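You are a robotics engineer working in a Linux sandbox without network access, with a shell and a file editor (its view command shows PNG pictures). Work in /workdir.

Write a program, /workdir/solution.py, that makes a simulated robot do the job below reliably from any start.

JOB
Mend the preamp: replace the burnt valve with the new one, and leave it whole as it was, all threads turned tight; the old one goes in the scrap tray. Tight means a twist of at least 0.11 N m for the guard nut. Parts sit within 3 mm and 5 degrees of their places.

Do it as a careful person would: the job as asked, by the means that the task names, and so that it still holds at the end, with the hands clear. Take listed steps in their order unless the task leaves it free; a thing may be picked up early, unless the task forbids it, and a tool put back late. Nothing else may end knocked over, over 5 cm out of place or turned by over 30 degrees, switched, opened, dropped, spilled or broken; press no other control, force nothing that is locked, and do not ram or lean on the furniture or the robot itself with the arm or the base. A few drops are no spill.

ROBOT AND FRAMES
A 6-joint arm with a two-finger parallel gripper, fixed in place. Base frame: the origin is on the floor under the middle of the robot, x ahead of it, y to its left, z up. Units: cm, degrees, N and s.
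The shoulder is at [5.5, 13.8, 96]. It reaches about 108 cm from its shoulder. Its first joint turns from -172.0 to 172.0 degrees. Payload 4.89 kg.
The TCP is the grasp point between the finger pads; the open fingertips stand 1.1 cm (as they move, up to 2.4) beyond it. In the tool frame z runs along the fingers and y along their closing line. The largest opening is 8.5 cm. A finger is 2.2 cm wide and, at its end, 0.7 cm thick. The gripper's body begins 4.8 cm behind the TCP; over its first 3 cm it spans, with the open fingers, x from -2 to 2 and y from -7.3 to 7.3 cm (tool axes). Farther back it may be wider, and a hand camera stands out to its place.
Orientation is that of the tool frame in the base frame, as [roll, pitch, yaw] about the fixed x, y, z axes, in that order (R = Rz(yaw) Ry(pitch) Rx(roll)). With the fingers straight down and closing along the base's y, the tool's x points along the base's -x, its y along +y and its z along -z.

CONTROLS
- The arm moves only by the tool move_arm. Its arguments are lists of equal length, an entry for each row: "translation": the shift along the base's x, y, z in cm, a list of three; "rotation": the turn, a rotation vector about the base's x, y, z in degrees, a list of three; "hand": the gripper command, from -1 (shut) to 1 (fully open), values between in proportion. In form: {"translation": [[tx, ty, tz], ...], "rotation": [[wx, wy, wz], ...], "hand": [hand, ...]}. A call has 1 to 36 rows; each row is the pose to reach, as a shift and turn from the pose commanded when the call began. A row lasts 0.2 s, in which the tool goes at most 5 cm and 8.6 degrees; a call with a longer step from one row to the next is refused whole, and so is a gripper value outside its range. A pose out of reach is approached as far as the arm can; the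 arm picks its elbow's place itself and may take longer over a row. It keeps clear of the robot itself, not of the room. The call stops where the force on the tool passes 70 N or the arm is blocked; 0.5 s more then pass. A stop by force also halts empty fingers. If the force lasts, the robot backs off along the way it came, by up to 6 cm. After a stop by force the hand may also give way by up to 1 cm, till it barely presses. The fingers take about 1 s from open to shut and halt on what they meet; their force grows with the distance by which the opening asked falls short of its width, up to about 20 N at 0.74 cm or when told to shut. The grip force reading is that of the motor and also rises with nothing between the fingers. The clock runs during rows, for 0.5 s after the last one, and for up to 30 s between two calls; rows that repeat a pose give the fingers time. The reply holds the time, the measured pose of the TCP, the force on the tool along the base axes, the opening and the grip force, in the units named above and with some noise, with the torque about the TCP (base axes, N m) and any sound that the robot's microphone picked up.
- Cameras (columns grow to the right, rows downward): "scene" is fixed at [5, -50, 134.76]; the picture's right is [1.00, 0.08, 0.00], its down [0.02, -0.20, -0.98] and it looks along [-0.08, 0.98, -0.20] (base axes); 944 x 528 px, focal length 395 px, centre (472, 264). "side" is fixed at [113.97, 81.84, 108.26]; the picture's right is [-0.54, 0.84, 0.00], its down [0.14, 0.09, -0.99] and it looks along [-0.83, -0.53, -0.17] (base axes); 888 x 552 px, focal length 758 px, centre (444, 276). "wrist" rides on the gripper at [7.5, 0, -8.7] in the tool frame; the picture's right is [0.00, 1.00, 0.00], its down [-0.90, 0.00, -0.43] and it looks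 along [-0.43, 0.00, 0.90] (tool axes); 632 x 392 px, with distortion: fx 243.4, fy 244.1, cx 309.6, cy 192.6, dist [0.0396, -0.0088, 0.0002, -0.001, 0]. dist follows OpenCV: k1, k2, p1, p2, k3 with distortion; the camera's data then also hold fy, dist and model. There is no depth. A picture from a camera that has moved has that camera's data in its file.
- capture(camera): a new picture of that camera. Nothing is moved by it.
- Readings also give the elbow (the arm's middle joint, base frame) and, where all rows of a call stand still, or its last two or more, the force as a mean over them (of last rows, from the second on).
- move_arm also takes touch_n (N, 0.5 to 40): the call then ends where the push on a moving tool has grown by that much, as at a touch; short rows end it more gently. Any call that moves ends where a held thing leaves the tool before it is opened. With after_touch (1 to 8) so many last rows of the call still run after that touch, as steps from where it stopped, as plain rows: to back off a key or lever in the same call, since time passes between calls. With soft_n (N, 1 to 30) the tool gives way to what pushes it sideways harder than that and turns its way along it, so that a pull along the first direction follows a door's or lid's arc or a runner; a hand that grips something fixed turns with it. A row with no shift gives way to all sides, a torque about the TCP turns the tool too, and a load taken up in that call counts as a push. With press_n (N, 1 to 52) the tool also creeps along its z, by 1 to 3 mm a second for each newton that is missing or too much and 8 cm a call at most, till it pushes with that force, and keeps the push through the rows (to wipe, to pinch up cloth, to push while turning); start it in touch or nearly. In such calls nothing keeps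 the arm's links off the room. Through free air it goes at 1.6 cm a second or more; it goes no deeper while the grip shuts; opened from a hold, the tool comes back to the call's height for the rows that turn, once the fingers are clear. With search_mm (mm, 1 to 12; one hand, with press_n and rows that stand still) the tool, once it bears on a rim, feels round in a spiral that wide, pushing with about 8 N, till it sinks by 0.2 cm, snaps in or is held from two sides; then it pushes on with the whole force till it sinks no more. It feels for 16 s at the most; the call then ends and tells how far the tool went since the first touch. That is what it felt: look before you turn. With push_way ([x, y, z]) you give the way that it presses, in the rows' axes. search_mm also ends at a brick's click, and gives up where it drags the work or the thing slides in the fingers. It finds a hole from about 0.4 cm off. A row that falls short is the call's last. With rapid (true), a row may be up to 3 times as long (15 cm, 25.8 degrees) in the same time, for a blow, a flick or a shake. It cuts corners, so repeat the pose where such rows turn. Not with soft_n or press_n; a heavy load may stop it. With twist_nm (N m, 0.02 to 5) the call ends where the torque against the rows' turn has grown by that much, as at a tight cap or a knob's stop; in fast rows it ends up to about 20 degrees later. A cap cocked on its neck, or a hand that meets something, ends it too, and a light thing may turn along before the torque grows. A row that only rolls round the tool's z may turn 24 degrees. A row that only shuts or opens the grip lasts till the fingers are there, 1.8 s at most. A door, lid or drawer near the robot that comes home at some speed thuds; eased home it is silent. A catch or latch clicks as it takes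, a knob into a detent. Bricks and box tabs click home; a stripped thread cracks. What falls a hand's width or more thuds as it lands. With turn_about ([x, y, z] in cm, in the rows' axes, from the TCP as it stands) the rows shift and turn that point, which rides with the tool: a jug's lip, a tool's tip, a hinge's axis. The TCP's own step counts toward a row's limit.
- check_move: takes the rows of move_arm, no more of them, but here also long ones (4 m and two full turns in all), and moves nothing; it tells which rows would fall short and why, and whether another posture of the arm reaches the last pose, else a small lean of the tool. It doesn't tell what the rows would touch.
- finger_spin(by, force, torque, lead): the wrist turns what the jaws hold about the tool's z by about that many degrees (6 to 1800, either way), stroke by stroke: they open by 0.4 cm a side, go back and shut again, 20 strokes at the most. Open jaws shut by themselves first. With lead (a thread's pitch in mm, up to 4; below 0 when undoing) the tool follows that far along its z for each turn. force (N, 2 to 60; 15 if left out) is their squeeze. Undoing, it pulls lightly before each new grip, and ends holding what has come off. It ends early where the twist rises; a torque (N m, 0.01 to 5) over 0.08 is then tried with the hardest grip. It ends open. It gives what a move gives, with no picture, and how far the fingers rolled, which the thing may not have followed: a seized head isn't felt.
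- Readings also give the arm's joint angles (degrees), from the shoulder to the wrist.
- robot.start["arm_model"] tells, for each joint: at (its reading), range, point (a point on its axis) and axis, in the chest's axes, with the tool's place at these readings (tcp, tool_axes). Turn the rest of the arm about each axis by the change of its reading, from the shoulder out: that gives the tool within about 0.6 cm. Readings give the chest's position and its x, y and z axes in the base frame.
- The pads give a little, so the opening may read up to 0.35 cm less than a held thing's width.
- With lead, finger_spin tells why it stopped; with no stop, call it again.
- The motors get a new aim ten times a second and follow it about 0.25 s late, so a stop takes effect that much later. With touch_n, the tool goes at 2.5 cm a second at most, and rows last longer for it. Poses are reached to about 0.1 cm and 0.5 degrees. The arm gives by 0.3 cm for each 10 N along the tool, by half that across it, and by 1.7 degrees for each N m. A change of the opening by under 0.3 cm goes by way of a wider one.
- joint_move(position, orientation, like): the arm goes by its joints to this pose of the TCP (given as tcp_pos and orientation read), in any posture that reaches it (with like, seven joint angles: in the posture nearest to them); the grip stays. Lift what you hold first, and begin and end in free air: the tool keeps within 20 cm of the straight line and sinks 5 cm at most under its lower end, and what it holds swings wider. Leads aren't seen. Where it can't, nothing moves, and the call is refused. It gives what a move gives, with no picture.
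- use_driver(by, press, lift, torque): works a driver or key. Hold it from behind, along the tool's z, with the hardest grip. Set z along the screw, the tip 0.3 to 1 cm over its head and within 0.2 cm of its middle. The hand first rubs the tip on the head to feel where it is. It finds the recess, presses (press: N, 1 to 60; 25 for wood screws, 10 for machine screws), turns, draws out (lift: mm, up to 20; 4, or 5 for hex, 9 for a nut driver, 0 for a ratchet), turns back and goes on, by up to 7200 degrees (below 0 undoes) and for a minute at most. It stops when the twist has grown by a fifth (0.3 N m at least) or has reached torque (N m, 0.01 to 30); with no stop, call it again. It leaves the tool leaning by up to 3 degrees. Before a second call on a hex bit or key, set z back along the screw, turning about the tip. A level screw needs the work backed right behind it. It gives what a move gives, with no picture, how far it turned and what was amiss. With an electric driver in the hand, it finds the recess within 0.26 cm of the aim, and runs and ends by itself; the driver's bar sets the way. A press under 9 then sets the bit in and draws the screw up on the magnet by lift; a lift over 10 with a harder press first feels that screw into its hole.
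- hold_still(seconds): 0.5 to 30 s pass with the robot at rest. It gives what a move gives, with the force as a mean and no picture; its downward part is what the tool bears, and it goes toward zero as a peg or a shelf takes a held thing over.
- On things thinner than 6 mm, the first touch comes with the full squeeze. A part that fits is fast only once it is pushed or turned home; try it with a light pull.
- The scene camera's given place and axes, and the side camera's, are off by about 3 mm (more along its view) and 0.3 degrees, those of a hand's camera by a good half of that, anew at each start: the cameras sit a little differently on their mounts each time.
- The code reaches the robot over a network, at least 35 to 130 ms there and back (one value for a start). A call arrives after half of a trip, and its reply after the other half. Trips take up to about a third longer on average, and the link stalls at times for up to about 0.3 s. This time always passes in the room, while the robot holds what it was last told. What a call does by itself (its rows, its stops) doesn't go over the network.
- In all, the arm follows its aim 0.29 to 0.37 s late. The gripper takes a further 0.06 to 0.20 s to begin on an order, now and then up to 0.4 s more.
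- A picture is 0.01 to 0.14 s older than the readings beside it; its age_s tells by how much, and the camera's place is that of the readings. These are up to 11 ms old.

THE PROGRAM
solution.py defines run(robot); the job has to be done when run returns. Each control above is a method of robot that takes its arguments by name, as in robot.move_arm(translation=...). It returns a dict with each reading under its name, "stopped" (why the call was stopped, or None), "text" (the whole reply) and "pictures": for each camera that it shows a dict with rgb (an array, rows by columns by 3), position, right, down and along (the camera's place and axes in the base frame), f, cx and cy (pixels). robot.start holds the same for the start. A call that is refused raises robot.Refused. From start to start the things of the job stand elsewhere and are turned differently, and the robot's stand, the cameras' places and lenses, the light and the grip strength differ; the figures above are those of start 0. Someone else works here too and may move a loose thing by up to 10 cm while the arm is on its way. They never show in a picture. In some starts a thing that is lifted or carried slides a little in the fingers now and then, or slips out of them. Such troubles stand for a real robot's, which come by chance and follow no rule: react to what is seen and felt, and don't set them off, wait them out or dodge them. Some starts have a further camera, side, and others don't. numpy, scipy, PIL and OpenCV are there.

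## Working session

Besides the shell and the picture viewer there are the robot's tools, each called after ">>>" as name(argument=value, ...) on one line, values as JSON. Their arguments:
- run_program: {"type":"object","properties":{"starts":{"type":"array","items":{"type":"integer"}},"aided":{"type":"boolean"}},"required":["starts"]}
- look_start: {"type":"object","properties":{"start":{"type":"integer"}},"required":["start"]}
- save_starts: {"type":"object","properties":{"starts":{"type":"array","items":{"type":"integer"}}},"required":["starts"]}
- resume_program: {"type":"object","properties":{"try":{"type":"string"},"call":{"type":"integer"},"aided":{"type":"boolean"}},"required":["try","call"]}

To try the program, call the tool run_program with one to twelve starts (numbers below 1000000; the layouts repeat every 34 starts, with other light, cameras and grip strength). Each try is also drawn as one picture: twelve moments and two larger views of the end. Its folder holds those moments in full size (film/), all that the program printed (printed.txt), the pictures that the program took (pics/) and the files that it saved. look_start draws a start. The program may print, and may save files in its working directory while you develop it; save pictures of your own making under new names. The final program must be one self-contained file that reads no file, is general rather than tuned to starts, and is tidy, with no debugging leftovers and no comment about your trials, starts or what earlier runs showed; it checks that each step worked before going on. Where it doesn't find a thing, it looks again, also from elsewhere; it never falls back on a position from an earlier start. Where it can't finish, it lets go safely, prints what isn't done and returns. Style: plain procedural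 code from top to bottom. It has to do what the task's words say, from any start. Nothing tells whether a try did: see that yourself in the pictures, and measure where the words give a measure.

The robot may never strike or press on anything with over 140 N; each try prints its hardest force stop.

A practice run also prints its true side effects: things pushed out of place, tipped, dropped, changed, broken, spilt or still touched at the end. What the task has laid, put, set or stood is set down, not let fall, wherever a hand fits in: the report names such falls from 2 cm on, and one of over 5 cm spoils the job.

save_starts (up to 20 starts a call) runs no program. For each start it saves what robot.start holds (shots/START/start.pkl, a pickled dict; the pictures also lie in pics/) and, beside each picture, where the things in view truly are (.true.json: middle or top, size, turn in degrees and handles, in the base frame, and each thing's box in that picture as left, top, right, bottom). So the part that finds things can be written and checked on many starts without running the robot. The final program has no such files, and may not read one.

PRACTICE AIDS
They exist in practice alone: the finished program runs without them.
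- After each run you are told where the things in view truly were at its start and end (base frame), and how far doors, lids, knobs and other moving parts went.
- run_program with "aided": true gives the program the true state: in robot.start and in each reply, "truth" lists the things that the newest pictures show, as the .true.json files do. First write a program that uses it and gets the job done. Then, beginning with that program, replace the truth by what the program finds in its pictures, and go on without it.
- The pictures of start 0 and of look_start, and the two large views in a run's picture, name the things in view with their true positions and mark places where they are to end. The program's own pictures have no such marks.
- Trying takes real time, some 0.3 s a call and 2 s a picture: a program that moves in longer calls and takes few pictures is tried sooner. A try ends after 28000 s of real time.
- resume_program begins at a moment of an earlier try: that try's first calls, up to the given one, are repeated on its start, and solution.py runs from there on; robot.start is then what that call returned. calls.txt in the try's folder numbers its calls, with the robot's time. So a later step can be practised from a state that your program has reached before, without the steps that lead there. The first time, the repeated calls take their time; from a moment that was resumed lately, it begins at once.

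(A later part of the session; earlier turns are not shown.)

```bash
cd /workdir && cat src/10_head* src/15_parts* src/20_arm* src/50_hold*
```

```text
"""Replace the burnt valve of the preamp, working from the wrist camera and from touch.

Lengths are in cm and angles in degrees. A pose is [x, y, z of the foot, yaw].
"""
from functools import lru_cache
from itertools import permutations, product

import cv2
import numpy as np
from scipy.optimize import least_squares
from scipy.spatial.transform import Rotation

UP = np.array([0.0, 0.0, 1.0])
SLIDE = 1.0             # room that is left under a load, since it may slide down in the fingers
GIVE = np.array([0.015, 0.015, 0.03])   # how far the upright hand yields to one newton
S = {}                  # the robot, its commanded pose, its last reading, its load and what is known of the bench
WHERE = {}              # the pose of each thing that stands on the bench
FITTED = set()          # the parts that are on the preamp
LIES = {}               # the way in which a part that has toppled lies
VAIN = []               # the places where a part has been reached for in vain since one was last taken up
MOUNT = np.zeros(6)     # correction to the wrist camera's given place and axes


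class GiveUp(Exception):
    """A step could not be done."""


class Lost(Exception):
    """The named part is not in the fingers, or not on its seat, when it should be."""


# ---------------------------------------------------------------- the things

CHASSIS_TOP, GUARD_TOP, STUD_TOP, NUT_TOP, STUD_X = 3.9, 10.5, 11.3, 11.7, 3.6
HOLE_SPACING, HOLDER_TOP, HOLDER_FLOOR, TRAY_FLOOR = 4.4, 1.2, 0.6, 0.4
# Shapes, each from its own foot. The preamp's origin is under its socket, the holder's under its valve.
# Box: x0, x1, y0, y1, z0, z1, edge radius, tint (1 if it is redder than its ground, -1 if less red).
# Round: x, y, radius, z0, z1, edge radius. Hole: x, y, radius, z. A screen is a box that takes up room but has no edges to go by.
SHAPES = {
    "chassis": dict(boxes=[(-11.99, 4.99, -3.99, 3.99, 0, CHASSIS_TOP, 0.25, 1)],
                    rounds=[(0, 0, 1.13, CHASSIS_TOP, 4.7, 0.05)], holes=[(0, 0, 0.68, 4.68)],
                    screens=[(-11.6, -6.6, -2.7, 2.7, CHASSIS_TOP, 9)]),
    "stud": dict(rounds=[(0, 0, 0.2, CHASSIS_TOP, STUD_TOP, 0.05)]),
    "guard": dict(boxes=[(-4.6, 4.6, -2.4, 2.4, 0, 6.61, 0, -1)], holes=[(-STUD_X, 0, 0.28, 6.6), (STUD_X, 0, 0.28, 6.6)]),
    "nut": dict(rounds=[(0, 0, 0.82, 0, 1.2, 0.01)], holes=[(0, 0, 0.28, 1.2)]),
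    "shield": dict(rounds=[(0, 0, 1.43, 0, 5.8, 0.1)], holes=[(0, 0, 0.49, 5.78)]),
    "valve": dict(rounds=[(0, 0, 1.05, 1, 4.6, 0.1)]),
    "holder": dict(boxes=[(-1.8, 6.2, -1.8, 1.8, 0, HOLDER_TOP, 0.02, -1)], holes=[(HOLE_SPACING, 0, 0.66, HOLDER_TOP)]),
    "spare": dict(screens=[(-1, 1, -1, 1, HOLDER_TOP, 5.8)]),
    "tray": dict(boxes=[(-4.75, 4.75, -3.75, 3.75, 0, 2.2, 0.1, -1)]),
}
# Where each part's foot belongs on the preamp: x, z.
SEATS = {"inner nut": (-STUD_X, GUARD_TOP), "outer nut": (STUD_X, GUARD_TOP), "guard": (0, CHASSIS_TOP),
         "shield": (0, CHASSIS_TOP), "burnt valve": (0, 4.1), "new valve": (0, 4.1)}
# From a part's foot: its width, the TCP's height in the grip and the height of the face that meets the preamp first.
# From its seat: how high it stands when it is still free, when it has missed, and when it has gone on.
# Then how far aside its seat may be sought, the push that sends it home, the most pull, and the hand's most lean.
PARTS = {
    "nut": dict(width=1.7, grip=2.6, lead=0, free=1.6, missed=0.8, on=0.5, seek=0.3, push=3, pull=8, lean=4),
    "guard": dict(width=4.8, grip=4.9, lead=6.5, free=2, missed=1.1, on=0, seek=0.4, push=5, pull=15, lean=6),
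    "shield": dict(width=2.9, grip=4.6, lead=0, free=6.2, missed=0.8, on=0, seek=0.13, push=5, pull=15, lean=6),
    "valve": dict(width=2.1, grip=4.9, lead=0, free=1.4, missed=0.6, on=0, seek=0.3, push=9, pull=30, lean=35),
}
# Ranges of log(red/green), log(green/blue) and log(green), each less that of the bench's wood.
COLOURS = {
    "red": ((0.15, 2), (-0.8, -0.1), (-3, -0.3)),
    "blue": ((-2, -0.5), (-2, -0.55), (-2, 0.3)),
    "pale": ((-0.28, -0.1), (-0.5, -0.22), (-0.5, 1)),
    "dark": ((-0.32, -0.1), (-0.65, -0.25), (-3, -0.55)),
    "steel": ((-0.38, -0.12), (-0.75, -0.27), (-2, 1)),
    "brass": ((-0.2, 0.25), (0.13, 2), (-2, 1)),
    "tawny": ((-0.2, 0.7), (0.13, 3), (-3, 1)),
    "glass": ((-2, -0.07), (-2, -0.15), (-3, 2)),
    "smoky": ((0.1, 2), (-0.6, 0.5), (-5, -0.5)),
    "murky": ((-2, 2), (-2, 2), (-5, -1.05)),
    "warm": ((-0.3, 2), (-0.5, 2), (-2.2, 2)),
    "wood": ((-0.09, 0.09), (-0.16, 0.12), (-1.0, 0.4)),
}
# The face by which a thing is spotted: colour, length, width, height, and its middle from the thing's origin.
LOOKS = {
    "preamp": ("red", 17, 8, CHASSIS_TOP, np.array([-3.5, 0, 0])),
    "guard": ("dark", 9.2, 4.8, 6.6, np.zeros(3)),
    "shield": ("steel", 2.9, 2.9, 5.8, np.zeros(3)),
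    "nut": ("brass", 1.7, 1.7, 1.2, np.zeros(3)),
    "valve": ("glass", 2.1, 2.1, 4.6, np.zeros(3)),
    "holder": ("pale", 8, 3.6, HOLDER_TOP, np.array([HOLE_SPACING / 2, 0, 0])),
    "tray": ("blue", 9.5, 7.5, 1.6, np.zeros(3)),
}
# The ways in which a part can come to lie: its colour, length, width and height then, and the radius of its long edges.
TOPPLED = {
    "lying nut": ("tawny", 1.2, 1.64, 1.64, 0.82),
    "lying shield": ("steel", 5.8, 2.86, 2.86, 1.43),
    "lying new valve": ("glass", 4.2, 2.1, 2.1, 1.05),
    "lying burnt valve": ("smoky", 3.6, 2.1, 2.1, 1.05),
    "lying guard": ("dark", 9.2, 6.6, 4.8, 0),
    "upended guard": ("dark", 6.6, 4.8, 9.2, 0),
    "inverted guard": ("murky", 9.2, 4.8, 6.6, 0),
    "inverted shield": ("steel", 2.9, 2.9, 5.8, 0),
}
for way, (colour, length, width, height, radius) in TOPPLED.items():
    SHAPES[way] = dict(boxes=[(-length / 2, length / 2, -width / 2, width / 2, 0, height, radius, 0)])
    LOOKS[way] = (colour, length, width, height, np.zeros(3))
    PARTS[way] = dict(width=width, grip=max(2.6, height / 2 + 1.75, height - 0.7), lean=12)
SHAPES["inverted shield"] = SHAPES["shield"]


def kind(name):
    return LIES.get(name) or name.split()[-1]


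def is_round(name):
    return LOOKS[kind(name)][1] == LOOKS[kind(name)][2]


def shape_of(name):
    """A thing's shape. The preamp's includes the parts that are on it; valve and shield, which have play, only as screens."""
    pieces = [(SHAPES.get(kind(name)), 0, 0)]
    if name == "holder" and S["stocked"]:
        pieces.append((SHAPES["spare"], 0, 0))
    if name == "preamp":
        pieces = [(SHAPES["chassis"], 0, 0), (SHAPES["stud"], -STUD_X, 0), (SHAPES["stud"], STUD_X, 0)]
        for part in sorted(FITTED):
            screen = dict(screens=[np.ravel(box, "F") for box in solids(shape_of(part))])
            pieces.append((screen if kind(part) in ("shield", "valve") else SHAPES[kind(part)], *SEATS[part]))
    whole = dict(boxes=[], rounds=[], holes=[], screens=[])
    for piece, x, z in pieces:
        shifts = dict(boxes=(x, x, 0, 0, z, z, 0, 0), rounds=(x, 0, 0, z, z, 0), holes=(x, 0, 0, z), screens=(x, x, 0, 0, z, z))
        for form, items in piece.items():
            whole[form] += [np.add(item, shifts[form]) for item in items]
    return whole


def solids(shape):
    """Bounding boxes of a shape's pieces, as (low corner, high corner)."""
    boxes = [b[:6] for b in shape["boxes"]] + [(x - r, x + r, y - r, y + r, z0, z1) for x, y, r, z0, z1, _ in shape["rounds"]]
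    return [(np.array(b[0::2]), np.array(b[1::2])) for b in boxes + shape["screens"]]


def placed(points, pose):
    return points @ spin_z(pose[3]).T + pose[:3]


def seat(name):
    """The pose at which a part belongs on the preamp, as seen, and corrected by where the socket was felt."""
    x, z = SEATS[name]
    return np.r_[placed(np.array([x, 0, z]), WHERE["preamp"]) + S["bias"], WHERE["preamp"][3]]


def hand_solids(narrow, wide):
    """The fingers, their links, the body, the camera and the wrist as boxes in the tool frame, over a range of openings."""
    boxes, tip = [], np.interp(narrow, (3, 5.5, 8.5), (2.4, 2, 1.2))
    for side in (-1, 1):
        boxes += [((-1.15, side * narrow / 2, tip - 3.8), (1.15, side * (wide / 2 + 0.9), tip)),
                  ((-2, side * min(narrow / 2, 2.5), -4.8), (2, side * (wide / 2 + 3), tip - 3.8))]
    return boxes + [((-2, -7.3, -7.8), (2, 7.3, -4.8)), ((-4, -7.3, -14), (4, 7.3, -7.8)),
                    ((-6.5, -2.5, -14), (10, 2.5, -8)), ((-4, -4, -22), (4, 4, -14))]


@lru_cache
def hand_points(width):
    """Points all over the hand, in the tool frame, as it opens and shuts on this width."""
    points = []
    for box in hand_solids(width, width + 2):
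        grid = np.array(list(product(*[np.linspace(a, b, int(abs(b - a)) + 2) for a, b in zip(*box)])))
        points.append(grid[((grid == box[0]) | (grid == box[1])).any(1)])
    return np.vstack(points)


def level_grid(centre, half, cell):
    """Points of a level square round the centre; rows follow y and columns x."""
    x, y = np.meshgrid(*[np.arange(-half, half + cell / 2, cell)] * 2)
    return np.dstack([x, y, 0 * x]) + centre


def bench_grid():
    return level_grid(S["middle"], 50, 0.5)


def on_map(values, points):
    """What a map over the bench's grid holds at these points."""
    return sample(values, ((points - S["middle"])[..., :2] + 50) / 0.5)


def height_map(margin):
    """A map of how high the known things stand over the bench, each widened by a margin."""
    grid = bench_grid()
    tops = np.zeros(grid.shape[:2], np.float32)
    for name, pose in WHERE.items():
        local = ((grid - pose[:3]) @ spin_z(pose[3]))[..., :2]
        for low, high in solids(shape_of(name)):
            tops = np.maximum(tops, np.float32(high[2]) * ((local > low[:2] - margin) & (local < high[:2] + margin)).all(2))
    return tops


def radius_of(name):
    return max(np.linalg.norm(high[:2]) for _, high in solids(shape_of(name)))

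# ---------------------------------------------------------------- the arm

def turn(vector):
    return Rotation.from_rotvec(vector, degrees=True).as_matrix()


def turn_vector(R):
    return Rotation.from_matrix(R).as_rotvec(degrees=True)


def spin_z(angle):
    c, s = np.cos(np.radians(angle)), np.sin(np.radians(angle))
    return np.array([[c, -s, 0], [s, c, 0], [0, 0, 1]])


def wrap(angle, period=360):
    return (angle + period / 2) % period - period / 2


def unit(v):
    return v / max(np.linalg.norm(v), 1e-9)


def pointing(yaw, lean=0.0):
    """Tool axes with the fingers down; a positive lean raises the camera."""
    return spin_z(yaw) @ np.diag([-1.0, 1.0, -1.0]) @ turn([0, lean, 0])


def measured():
    r = S["reading"]
    return np.array(r["tcp_pos"], float), Rotation.from_euler("xyz", r["orientation"], degrees=True).as_matrix()


def note(reading):
    """Keep a reply, and take the measured pose as the commanded one. A valve snaps into the socket and pops out of it."""
    S["reading"] = reading
    heard = reading.get("heard") or ""
    if "pop" in heard or "snap" in heard:
        S["loose"] = heard.rfind("pop") > heard.rfind("snap")
    S["p"], S["R"] = measured()
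    return reading


def learn_arm(start):
    """Link lengths from the arm's description."""
    model = start["arm_model"]
    point, axis = np.array(model["point"]), np.array(model["axis"])
    S["base"] = np.array(start["chest position"]) + point[0]
    S["span"] = sum(np.linalg.norm(np.cross(point[b] - point[a], axis[1])) for a, b in ((1, 3), (3, 4)))
    S["side"] = (point[6] - point[0]) @ axis[1]
    S["wrist"] = (point[4] - point[6]) @ axis[5]
    S["hand"] = (np.array(model["tcp"]) - point[5]) @ axis[6]


def posture(p, R):
    """Spare reach, first joint and last joint for a tool pose."""
    w = p - S["hand"] * R[:, 2] - S["base"]
    first = np.arctan2(w[1], w[0]) - np.arcsin(min(S["side"] / np.hypot(w[0], w[1]), 1))
    across = np.array([-np.sin(first), np.cos(first), 0])
    back = unit(np.cross(across, R[:, 2]))
    spare = S["span"] - np.linalg.norm(w + S["wrist"] * back - S["side"] * across)
    return spare, np.degrees(first), np.degrees(np.arctan2(-back @ R[:, 1], back @ R[:, 0]))


def reachable(p, R, spare=0.5):
    left, _, last = posture(p, R)
    return left > spare and abs(last) < 168


def outward(p):
    return unit((p - S["base"]) * [1, 1, 0])


def within_reach(p, R):
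    """The point, drawn toward the base as far as it lies out of reach."""
    while posture(p, R)[0] < 0.1:
        p = p - 0.05 * outward(p)
    return p


def tilt_and_yaw(p, R):
    """Split tool axes into a tilt and a yaw that the last joint can reach without passing its stop."""
    tilt = unit(np.cross(-UP, R[:, 2])) * np.degrees(np.arccos(np.clip(-R[2, 2], -1, 1)))
    level = turn(-tilt) @ R
    _, first, last = posture(p, R)
    return tilt, first - last + wrap(np.degrees(np.arctan2(-level[1, 0], -level[0, 0])) - first + last)


def send(poses, **stops):
    """One call of move_arm through these poses."""
    reading = S["robot"].move_arm(
        translation=[(p - S["p"]).tolist() for p, _ in poses],
        rotation=[turn_vector(R @ S["R"].T).tolist() for _, R in poses],
        hand=[float(np.clip(S["width"] / 4.25 - 1, -1, 1))] * len(poses), **stops)
    note(reading)
    if not reading["stopped"] and np.linalg.norm(poses[-1][0] - S["p"]) < 0.6:
        S["p"], S["R"] = poses[-1]
    if S["load"] and reading["opening"] < PARTS[kind(S["load"])]["width"] - 0.6:
        name, S["load"] = S["load"], None
        fingers(PARTS[kind(name)]["width"])
        raise Lost(name)
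    return reading


def straight(p, R, step):
    """Poses along the straight way to a pose, one for each row."""
    p0, (tilt0, yaw0), (tilt1, yaw1) = S["p"], tilt_and_yaw(S["p"], S["R"]), tilt_and_yaw(p, R)
    angle = np.hypot(np.linalg.norm(tilt1 - tilt0), yaw1 - yaw0)
    n = int(np.ceil(max(np.linalg.norm(p - p0) / step, angle / 7.5, 1e-6)))
    return [(p0 + f * (p - p0), turn(tilt0 + f * (tilt1 - tilt0)) @ pointing(yaw0 + f * (yaw1 - yaw0))) for f in np.arange(1, n + 1) / n]


def follow(poses, rest=0, **stops):
    """Go through these poses and rest at the last; with touch_n, return whether something was touched on the way."""
    poses = [(within_reach(p, R), R) for p, R in poses + poses[-1:] * rest]
    turned = sum(np.linalg.norm(turn_vector(a[1] @ b[1].T)) for a, b in zip(poses, poses[1:]))
    rows = 20 if turned > 140 else 36
    for k in range(0, len(poses), rows):
        reading = send(poses[k:k + rows], **stops)
        if reading["stopped"]:
            if "touch_n" in stops:
                return True
            raise GiveUp("the arm was stopped: " + reading["stopped"])
    return False


def move(p=None, R=None, step=3.5, rest=0, **stops):
    """Go straight to a pose; with touch_n, return whether something was touched on the way."""
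    return follow(straight(S["p"] if p is None else np.array(p, float), S["R"] if R is None else R, step), rest, **stops)


def fingers(width):
    """Set the opening (0 grips) and return the opening that is reached."""
    S["width"] = width
    return send([(S["p"], S["R"])] * 3)["opening"]
< truncated lines 333-414 >
... to the known things, save those that the part at this foot stands on or is."""
    least = np.inf
    for name, pose in WHERE.items():
        local, own = ((q - pose[:3]) @ spin_z(pose[3]) for q in (points, foot[:3]))
        for low, high in solids(shape_of(name)):
            if (own[:2] < low[:2]).any() or (own[:2] > high[:2]).any():
                least = min(least, np.linalg.norm(local - np.clip(local, low, high), axis=1).min())
    return least


def grip_cost(name, foot, yaw, lean):
    """How poorly a grip suits: without bound if it is out of reach or if the hand has no room."""
    part = PARTS[kind(name)]
    p, R = grip_pose(name, foot, yaw, lean)
    if not reachable(p + 1.2 * UP, R, 0.15) or clearance(wrist_points(p, R), foot) < 6:
        return np.inf
    hand = hand_points(part["width"]) @ R.T
    top = np.r_[p[:2], S["bench"] + NUT_TOP + 1.2 + SLIDE + part["grip"]]
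    room = min(clearance(within_reach(q, R) + hand, foot) for q in (p, (p + top) / 2))
    return np.inf if room < 0.2 else 0.6 * np.linalg.norm(within_reach(top, R) - top) + 3 * max(0, 1.5 - room)


def best_grip(name, stations, most=0):
    """A lean that suits all stations (foot, yaws in order of liking), and the first one's yaw; None if there is none."""
    most = max(most, PARTS[kind(name)]["lean"])
    least, choice = np.inf, None
    for lean in [S["lean"]] if S["load"] else [most * k / 6 for k in sorted(range(-6, 7), key=abs)]:
        total, picks = 1.4 * abs(lean) / most, []
        for foot, yaws in stations:
            if total < least:
                picks.append(min((grip_cost(name, foot, yaw, lean) + 0.01 * rank, yaw) for rank, yaw in enumerate(yaws)))
                total += picks[-1][0]
        if total < least:
            least, choice = total, (lean, picks[0][1])
    return choice


def choose_grip(name, stations):
    choice = best_grip(name, stations)
    if choice is None:
        raise GiveUp(f"there is no way to get at the {name} or its place")
    return choice


def any_yaw(first):
    return first + np.array(sorted(range(-165, 181, 15), key=abs))


def grip_yaws(name, pose):
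    return any_yaw(pose[3]) if is_round(name) else pose[3] + np.array([0, 180])


def straddle(name, foot, yaw, lean):
    """Bring the open fingers down on both sides of a part; whether the way was free."""
    p, R = grip_pose(name, foot, yaw, lean)
    travel(p, R)
    fingers(PARTS[kind(name)]["width"] + 2)
    if descend(p + 0.3 * UP):
        VAIN.append(foot)
        rise()
        return False
    settle(p, R)
    return True


def centre(name, foot, yaw):
    """Shut the fingers on a round part crosswise to the grip that is to follow; where that leaves its foot."""
    lean, across = choose_grip(name, [(foot, yaw + np.array([90, -90, 60, -60, 0]))])
    if not straddle(name, foot, across, lean):
        return foot
    fingers(0)
    at, axes = measured()
    fingers(PARTS[kind(name)]["width"] + 2)
    return foot + (at - foot) @ axes[:, 1] * axes[:, 1] * [1, 1, 0]


def take_up(name, foot, lean):
    """Shut the fingers on a part, and if it is held, note where it sits in them."""
    width = PARTS[kind(name)]["width"]
    if abs(fingers(0) - width) > 0.4:
        VAIN.append(foot)
        fingers(width + 2)
        rise()
        return False
    VAIN.clear()
    at, axes = measured()
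    S.update(load=name, lean=lean, foot=(foot[:3] - at) @ axes * [1, 0, 1], upright=pointing(0, lean).T)
    S["stocked"] &= name != "new valve"
    WHERE.pop(name, None)
    FITTED.discard(name)
    return True


def load_foot():
    at, axes = measured()
    return at + axes @ S["foot"]


def release():
    width, S["load"] = PARTS[kind(S["load"])]["width"], None
    fingers(width + 1.6)
    rise()


def set_down(foot, yaw, highest=1.1, ground=None):
    """Stand the load at a place and let go, provided that it meets its ground there, at about the right height."""
    R = pointing(yaw, S["lean"])
    p = foot[:3] - R @ S["foot"]
    travel(p, R)
    touched = ground and descend(np.r_[p[:2], max(p[2] + 1.2, S["bench"] + 6.5)])
    if not ground or still_there(ground):
        touched = touched or descend(p + 1.2 * UP) or move(p - 2 * UP, step=0.15, touch_n=2)
        if touched and load_foot()[2] - foot[2] <= highest:
            release()
            return True
    rise()
    return False


def room_map(free):
    """A map of how far each place is from the nearest one that is not free."""
    framed = cv2.copyMakeBorder(free.astype(np.uint8), 1, 1, 1, 1, cv2.BORDER_CONSTANT, value=0)
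    return 0.5 * cv2.distanceTransform(framed, cv2.DIST_L2, 5)[1:-1, 1:-1]


def places(room, name, kept=()):
    """Places where a part fits on the bench, led by those that are roomy and near the preamp, yet out of the hand's way."""
    radius, grid = radius_of(name), bench_grid()
    reach = np.linalg.norm((grid - S["base"])[..., :2], axis=2)
    cost = np.linalg.norm(grid - WHERE["preamp"][:3], axis=2) + 8 * np.maximum(0, radius + 4 - room) + np.maximum(0, reach - 80)
    for tall in (WHERE["preamp"][:3], placed(np.array([-9, 0, 0]), WHERE["preamp"]), WHERE["holder"][:3], WHERE["tray"][:3]):
        cost += 4 * np.maximum(0, 14 - np.linalg.norm(grid - tall, axis=2))
    good = (room > radius + 0.5) & (reach > 45) & (reach < 87)
    for place in kept:
        good &= np.linalg.norm(grid - place, axis=2) > radius + 10
    return grid[good][cost[good].argsort()]


def free_place(name):
    """Look for a place for a part; a nut leaves the best one for the guard."""
    for pic in look_outs(None):
        room = room_map(bare_bench(pic))
        kept = places(room, "guard")[:1] if kind(name) == "nut" and "guard" in FITTED else []
        for place in places(room, name, kept):
            return place
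    raise GiveUp(f"there is no bare place for the {name}")


def work_place(name, pose):
    """A pose for a fallen part that points to where the hand can lean far: over bare bench, or out over its edge."""
    bare = S["was bare"] * (height_map(1) == 0) * (np.linalg.norm(bench_grid() - pose[:3], axis=2) < radius_of(name) + 3)
    for looks, pic in enumerate(look_outs(None)):
        bare = np.maximum(bare, bare_bench(pic))
        room = room_map(bare)
        bench = cv2.fillConvexPoly(0 * bare, cv2.convexHull(np.argwhere(room > 2)[:, ::-1].astype(np.int32)), 1)
        air = room_map(bare + 1 - bench)
        for place in places(room, name)[::5] if looks else []:
            for yaw in posture(place, pointing(0))[1] + np.array([120, -120, 145, -145, 100, -100]):
                beside = place + np.array([[6], [12]]) * spin_z(yaw)[:, 0]
                if on_map(air, beside[None]).min() > 5 - 0.6 * looks and all(
                        grip_cost(name, place + z * UP, yaw + swing + 180 * (lean < 0), lean) < np.inf
                        for lean, z in ((45, -1), (-45, 1)) for swing in (-10, 10)):
                    return np.r_[place, yaw]
    raise GiveUp(f"there is no room to stand the {name} up")


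def resting_place(name):
    """Where a part stands while it is off the preamp: the burnt valve in the tray, on its near side if that is far off."""
    if name != "burnt valve":
        return free_place(name)
    middle = locate("tray")[:3] + TRAY_FLOOR * UP
    return middle - np.clip((np.linalg.norm((middle - S["base"])[:2]) - 90) / 4, 0, 1.8) * outward(middle)


def put_aside(place=None):
    """Stand the load at its resting place and note where. If it touches too high on a place that looks bare, it has slid."""
    name = S["load"]
    for highest in (1.1, 1.8, 2.5):
        if place is None:
            place = resting_place(name)
        _, yaw = choose_grip(name, [(place, any_yaw(heading()[0]))])
        if set_down(place, yaw, highest, "tray" if name == "burnt valve" else None):
            if name != "burnt valve":
                WHERE[name] = np.r_[place, yaw]
            return
        place = None
    raise GiveUp(f"the {name} could not be set down")


def stand_at(pose, yaw):
    """Set the load down at a pose, or else anywhere."""
    name = S["load"]
    if set_down(pose, yaw, highest=2.5):
        WHERE[name] = pose
    else:
        put_aside()


def tip_over(name, pose):
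    """Give a part a quarter turn that raises the end to which its pose points.

    The hand leans by 45 degrees toward that end to take it, and rolls half round to set it down.
    Its camera is on the low side where the grip is high.
    """
    _, length, width, height, _ = LOOKS[kind(name)]
    along, lean = spin_z(pose[3])[:, 0], 45 if height <= length else -45
    yaw = pose[3] + 180 * (lean < 0)
    pads = pose[:3] + max(length / 2 - 1.5, 0.3) * along + max(height - 1.5, 1.7) * UP
    foot = pads - (PARTS[kind(name)]["grip"] - 1.4) * UP
    if straddle(name, foot, yaw, lean) and take_up(name, pose[:3] + height / 2 * UP - length / 2 * along, -lean):
        stand_at(pose + [0, 0, 0, 180], yaw + 180)


def handhold(name, pose, goal):
    """A grip from above on a fallen part that also suits the goal: its foot, lean and yaw; None if the hand has no room."""
    if is_round(name):
        shifts = [(0.75, WHERE["preamp"][3] + yaw) for yaw in (90, -90, 0, 180)]
    else:
        shifts = [(part * LOOKS[kind(name)][1], pose[3]) for part in (0.15, -0.15, 0.3, -0.3)]
    off_middle = [(pose[:3] + far * spin_z(yaw)[:, 0], [yaw, yaw + 180]) for far, yaw in shifts]
    for station in [(pose[:3], grip_yaws(name, pose)), *off_middle]:
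        grip = best_grip(name, [station, (goal, any_yaw(0))], most=12)
        if grip:
            return station[0], *grip
    return None


def drag(name, pose):
    """Press lightly on a part with the shut fingers, and draw it the way that gives it the most room."""
    _, length, width, height, _ = LOOKS[kind(name)]
    body = placed(level_grid(UP / 2, 0.5, 0.125).reshape(-1, 3) * [length, width, height], pose)
    VAIN.append(pose)
    choices = []
    for bearing in any_yaw(WHERE["preamp"][3]):
        way = spin_z(bearing)[:, 0]
        rooms = [clearance(body + far * way, pose) for far in (0, 1, 2.5, 5)]
        if min(rooms) < rooms[0] - 0.2 or on_map(S["was bare"], (body + 7 * way)[None]).mean() < 0.8:
            continue
        for yaw, lean in ((0, 0), (180, 0), (90, 0), (-90, 0), (0, 15), (180, -15)):
            R = pointing(bearing + yaw, lean)
            top = pose[:3] + height * UP + 0.04 * abs(lean) * way - 2.4 * R[:, 2]
            if all(reachable(p, R) and clearance(p + hand_points(0) @ R.T, pose) > 0.1 for p in (top, top + 4 * way)):
                choices.append((rooms[-1] - 0.1 * abs(lean), way, top, R))
    if not choices:
        raise GiveUp(f"there is no way to get at the {name}")
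    _, way, top, R = max(choices, key=lambda item: item[0])
    travel(top, R)
    fingers(0)
    if descend(top + 1.5 * UP) or move(top - (height - 0.5) * UP, step=0.15, touch_n=2.5):
        send(straight(S["p"] + 4 * way, R, step=0.3), press_n=4)
    rise()


def bring_out(name, pose, goal):
    """Lift a fallen part and set it down at the goal, the burnt valve in the tray; if it is hemmed in, drag it a little way."""
    grip = handhold(name, pose, goal)
    if grip is None:
        return drag(name, pose)
    foot, lean, yaw = grip
    if straddle(name, foot, yaw, lean) and take_up(name, pose, lean):
        if move(S["p"] + 1.2 * UP, step=0.3, touch_n=10):
            release()
            raise GiveUp(f"the {name} is caught")
        if name == "burnt valve":
            return put_aside(goal[:3])
        stand_at(goal, goal[3] + (0 if is_round(name) else yaw - pose[3]))


def lead_shift():
    """How far the load stands from its seat, taken at the face that meets the preamp first."""
    lead = PARTS[kind(S["load"])]["lead"] * UP
    return load_foot() + measured()[1] @ S["upright"] @ lead - lead - seat(S["load"])[:3]


def tap(R, aim, height):
    """From this height, lower the load till it touches, aimed that far beside its seat; how far from the seat it stands."""
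    lead = PARTS[kind(S["load"])]["lead"] * UP
    settle(seat(S["load"])[:3] + aim + lead + height * UP, R, S["foot"] + S["upright"] @ lead)
    move(S["p"] - (height + 1) * UP, step=0.1, touch_n=2.5)
    return lead_shift()


def follow_slide(R):
    """Note how far the load has slid in the fingers: the shield by sight, other parts by a light touch beside their seat."""
    name, part = S["load"], PARTS[kind(S["load"])]
    if name != "shield":
        slide = part["missed"] - tap(R, 0.5 * R[:, 1], lead_shift()[2])[2]
        move(S["p"] + 0.3 * UP)
    else:
        move(rest=2)
        pic, pose = look(name), np.r_[load_foot(), 0]
        found, merit = best(fit([pic], shape_of(name), pose + [0, 0, z, 0], free=(1, 2), reaches=(3, 2, 1.5), feet=True)
                            for z in np.arange(-1.6, 1.3, 0.4))
        slide = found[2] - pose[2] if merit > 0.45 and abs(found[2] - pose[2]) > 0.2 else 0
    S["foot"] = S["foot"] + slide * S["upright"] @ UP


def push_home(force):
    """Ease the load where it binds and push it down, again if it ends higher than it was; whether it met a stop."""
    before = lead_shift()[2]
    for _ in range(4):
        move(S["p"] + GIVE * S["reading"]["force"], rest=1)
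        touched = move(S["p"] - 1.2 * UP, step=0.1, touch_n=force)
        if lead_shift()[2] < before + 0.05:
            return touched
    return False


def feel_in(yaw):
    """Lower the load onto its seat, tapping round the likeliest places till it goes on; whether it went home."""
    name, part = S["load"], PARTS[kind(S["load"])]
    R = pointing(yaw, S["lean"])
    p = seat(name)[:3] - R @ S["foot"]
    travel(p, R)
    if descend(p + part["free"] * UP, step=0.4, touch_n=3):
        move(S["p"] + 0.4 * UP)
    if lead_shift()[2] > part["free"] + 1.5:
        return False
    S["loose"] |= name == "new valve"
    follow_slide(R)
    shifts = level_grid(np.zeros(3), 0.4, 0.02)
    spread = np.linalg.norm(shifts, axis=2)
    belief = np.exp(-0.5 * (spread / 0.06) ** 2) + 0.06 * np.exp(-0.5 * (spread / 0.15) ** 2)
    for _ in range(18):
        aim = shifts.reshape(-1, 3)[(cv2.GaussianBlur(belief, (0, 0), 2.5) * (spread < part["seek"])).argmax()]
        shift = tap(R, aim, lead_shift()[2])
        snapped = name == "new valve" and not S["loose"]
        if snapped or shift[2] < (part["missed"] + part["on"]) / 2:
            return push_home(part["push"]) and (snapped or abs(lead_shift()[2] - part["on"]) < 0.3)
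        if shift[2] > part["missed"] + 0.3:
            break
        belief *= 1 - 0.8 * np.exp(-(np.linalg.norm((shifts - shift)[..., :2], axis=2) / 0.07) ** 4)
        move(S["p"] + (max(0, part["missed"] - shift[2]) + 0.25) * UP)
    return False


def spin(by, **limit):
    """Turn the nut between the fingers, following its thread."""
    reading = note(S["robot"].finger_spin(by=by, force=20 if by < 0 else 15, lead=float(np.copysign(0.8, by)), **limit))
    S["width"] = PARTS["nut"]["width"] + 0.9
    return reading
```

```bash
cd /workdir && cat src/60_job*
```

```text
# ---------------------------------------------------------------- the job

def yaws_on_preamp(name):
    """Nuts are held with the wrist in mid-range; for other parts the fingers close across the line of the studs."""
    if kind(name) == "nut":
        return [posture(seat(name)[:3], pointing(0))[1]]
    return WHERE["preamp"][3] + np.array([0, 180])


def survey():
    find_preamp()
    locate("holder")
    locate("tray")


def grip_on_seat(name, stations=()):
    """Take hold of a part on the preamp, in a way that also suits these further stations; whether it is held."""
    lean, yaw = choose_grip(name, [(seat(name), yaws_on_preamp(name)), *stations])
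    return straddle(name, seat(name), yaw, lean) and take_up(name, seat(name), lean)


def leave_on():
    if S["load"] == "new valve":
        S["bias"] = S["bias"] + 0.7 * (lead_shift() + GIVE * S["reading"]["force"]) * [1, 1, 0]
    FITTED.add(S["load"])
    release()


def lift_off():
    """Draw the load straight up from its seat; if it is stuck, leave it there."""
    name = S["load"]
    if move(S["p"] + 1.2 * UP, step=0.3, touch_n=PARTS[kind(name)]["pull"]):
        leave_on()
        raise GiveUp(f"the {name} is stuck")
    rise()


def unscrew(name):
    """If the load is a nut, turn it off its stud."""
    if kind(name) != "nut":
        return
    for _ in range(5):
        stopped = spin(-1800)["stopped"]
        if stopped:
            break
    if "come off" not in (stopped or ""):
        leave_on()
        raise GiveUp(f"the {name} did not come off")
    fingers(0)
    S.update(lean=0, upright=pointing(0).T, foot=PARTS["nut"]["grip"] * UP)


def take_off(name):
    if name not in FITTED:
        return
    place = resting_place(name)
    for _ in range(3):
        locate("preamp")
        if grip_on_seat(name, [(place, any_yaw(yaws_on_preamp(name)[0]))]):
            break
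    else:
        raise Lost(name)
    unscrew(name)
    lift_off()
    put_aside(place)
    if name in WHERE:
        locate(name)
    elif not in_tray():
        raise Lost(name)


def fetch(name):
    """Take a part from the bench, or the new valve from its holder."""
    thing = name if name in WHERE else "holder"
    for attempt in range(5):
        pose = locate(thing, None if thing == "holder" else WHERE[name][3] + np.array([0, 180]))
        foot = pose[:3] + (HOLDER_FLOOR * UP if thing == "holder" else 0)
        yaws = any_yaw(yaws_on_preamp(name)[0]) if thing == "holder" else grip_yaws(name, pose)
        grip = best_grip(name, [(foot, yaws), (seat(name), yaws_on_preamp(name))])
        if grip is None:
            break
        lean, yaw = grip
        travel(foot, pointing(yaw), rest=2)
        if attempt < 2 and not still_there(thing):
            continue
        if thing not in ("guard", "holder"):
            foot = centre(name, foot, yaw)
        if straddle(name, foot, yaw, lean) and take_up(name, foot, lean):
            move(S["p"] + 1.2 * UP, step=0.3)
            return
        if tries_at(foot) >= 2 and thing != "holder":
            break
    raise Lost(name)


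def seen_on_seat(name):
    """Whether a part shows on its seat, seen from above it."""
    move(rest=2)
    pose, merit = measure([look("preamp")], name, seat(name), reaches=(4, 2, 1.5))
    return merit > 0.25 and np.linalg.norm(pose[:2] - seat(name)[:2]) < 0.45


def valve_is_loose():
    return "new valve" in FITTED and S["loose"]


def tighten(name):
    """Run a nut down its stud and turn it tight; the last, lower torques are for a grip that slips at the first."""
    yaw, lean, rolled = heading()[0], S["lean"], 0
    S["load"] = None
    FITTED.add(name)
    move(S["p"] + 0.05 * UP)
    for by, torque in ((270, 0.15), (900, 0.15), (900, 0.15), (720, 0.15), (540, 0.135), (540, 0.125)):
        reading = spin(by, torque=torque)
        rolled += abs(reading["fingers rolled"])
        if reading["stopped"]:
            break
        height = max(0.15, PARTS["nut"]["on"] - 0.08 * rolled / 360)
        settle(*grip_pose(name, seat(name)[:3] + height * UP, yaw, lean))
    fingers(3.7)
    rise()
    if "torque" not in (reading["stopped"] or "") or rolled < 1500:
        raise GiveUp(f"the {name} did not turn down tight")


def put_on(name):
    take_off(name)
    locate("preamp")
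    place = WHERE[name][:3] if name in WHERE else None
    fetch(name)
    for last_try in (False, True):
        _, yaw = choose_grip(name, [(seat(name), yaws_on_preamp(name))])
        travel(seat(name), pointing(yaw, S["lean"]), rest=2)
        if last_try or not still_there("preamp"):
            locate("preamp")
            _, yaw = choose_grip(name, [(seat(name), yaws_on_preamp(name))])
        if feel_in(yaw) and not valve_is_loose():
            break
        lift_off()
        if valve_is_loose():
            return put_aside(place)
        if last_try:
            put_aside(place)
            raise GiveUp(f"the {name} did not go on")
    S["loose"] = False
    if kind(name) == "nut":
        return tighten(name)
    leave_on()
    if not seen_on_seat(name):
        raise Lost(name)


def press_in(name):
    """Push a valve that has sprung loose till it snaps home, or else put it in afresh."""
    if name in FITTED:
        locate("preamp")
        if not grip_on_seat(name):
            raise Lost(name)
        push_home(PARTS["valve"]["push"])
        leave_on()
    if name not in FITTED or valve_is_loose():
        put_on(name)


def retrieve(name):
    """Find a part that has left the fingers, and stand it upright on the bench; the burnt valve goes in the tray."""
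    spot, goal = WHERE.pop(name, np.r_[measured()[0], heading()[0]]), None
    FITTED.discard(name)
    LIES.pop(name, None)
    if np.linalg.norm(spot[:2] - seat(name)[:2]) < 4:
        place = resting_place(name)
        if grip_on_seat(name, [(place, any_yaw(0))]):
            unscrew(name)
            lift_off()
            return put_aside(place)
    if name == "burnt valve" and in_tray():
        return
    for _ in range(16):
        spot = pose = find_fallen(name, spot)
        if tries_at(pose) >= 2:
            drag(name, pose)
            continue
        at_hand = best_grip(name, [(pose, grip_yaws(name, pose)), (seat(name), any_yaw(0))])
        if name != "burnt valve" and not LIES[name] and pose[2] < S["bench"] + 1 and at_hand:
            del LIES[name]
            WHERE[name] = pose
            return
        if name == "burnt valve":
            goal = np.r_[resting_place(name), pose[3] + 180]
        elif goal is None:
            goal = work_place(name, pose)
        WHERE[name] = pose
        if LIES[name] and np.linalg.norm(pose[:3] - goal[:3]) < 2.5 and abs(wrap(pose[3] - goal[3])) < 15:
            tip_over(name, pose)
        else:
            bring_out(name, pose, goal)
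        if name not in WHERE:
            return
        spot = WHERE.pop(name)
    raise GiveUp(f"the {name} could not be stood up again")


def persist(step, name):
    """Do a step, and after a mishap set things right and try it again."""
    lost, setbacks = None, 0
    for _ in range(9):
        try:
            if S["load"]:
                rise()
                put_aside()
            if lost:
                retrieve(lost)
                lost = None
            return step(name)
        except Lost as part:
            lost = str(part)
        except GiveUp:
            setbacks += 1
            if setbacks > 2:
                raise
    raise GiveUp(f"the {lost or name} keeps slipping")


def let_go():
    """Lower whatever is held till it stands on something, let go of it, and take the hand clear."""
    try:
        if S["load"]:
            rise()
            set_down(free_place(S["load"]), heading()[0], highest=np.inf)
    except (GiveUp, Lost, S["robot"].Refused):
        pass
    try:
        if S["load"]:
            S["load"] = None
            descend(np.r_[S["p"][:2], S["bench"] + 2], step=0.4, touch_n=3)
        fingers(max(S["width"], S["reading"]["opening"] + 1))
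        move([*S["p"][:2], max(S["p"][2], S["base"][2] + 8)], step=1.5)
    except (GiveUp, S["robot"].Refused):
        pass


def run(robot):
    for record in (S, WHERE, FITTED, LIES, VAIN):
        record.clear()
    MOUNT[:] = 0
    S.update(robot=robot, width=8.5, load=None, stocked=True, loose=False, bias=0, wood=np.array([0.26, 0.58, 5.0]))
    covers = ("outer nut", "inner nut", "guard", "shield")
    FITTED.update(covers, ["burnt valve"])
    note(robot.start)
    learn_arm(robot.start)
    open_up, close_up = [(take_off, name) for name in covers], [(put_on, name) for name in covers[::-1]]
    steps, reworks = open_up + [(take_off, "burnt valve"), (put_on, "new valve")] + close_up, 0
    try:
        survey()
        while steps:
            persist(*steps[0])
            steps.pop(0)
            if valve_is_loose() and (press_in, "new valve") not in steps:
                steps, reworks = open_up + [(press_in, "new valve")] + close_up, reworks + 1
            if reworks > 6:
                raise GiveUp("the new valve keeps springing loose")
        print("Done: the new valve is in, the preamp is closed and tight, and the burnt valve is in the scrap tray.")
    except (GiveUp, Lost, robot.Refused, ValueError, cv2.error) as reason:
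        left = "; ".join(f"{step.__name__.replace('_', ' ')} the {name}" for step, name in steps)
        print(f"Stopped: {reason}. Not done: {left}.")
    let_go()
```

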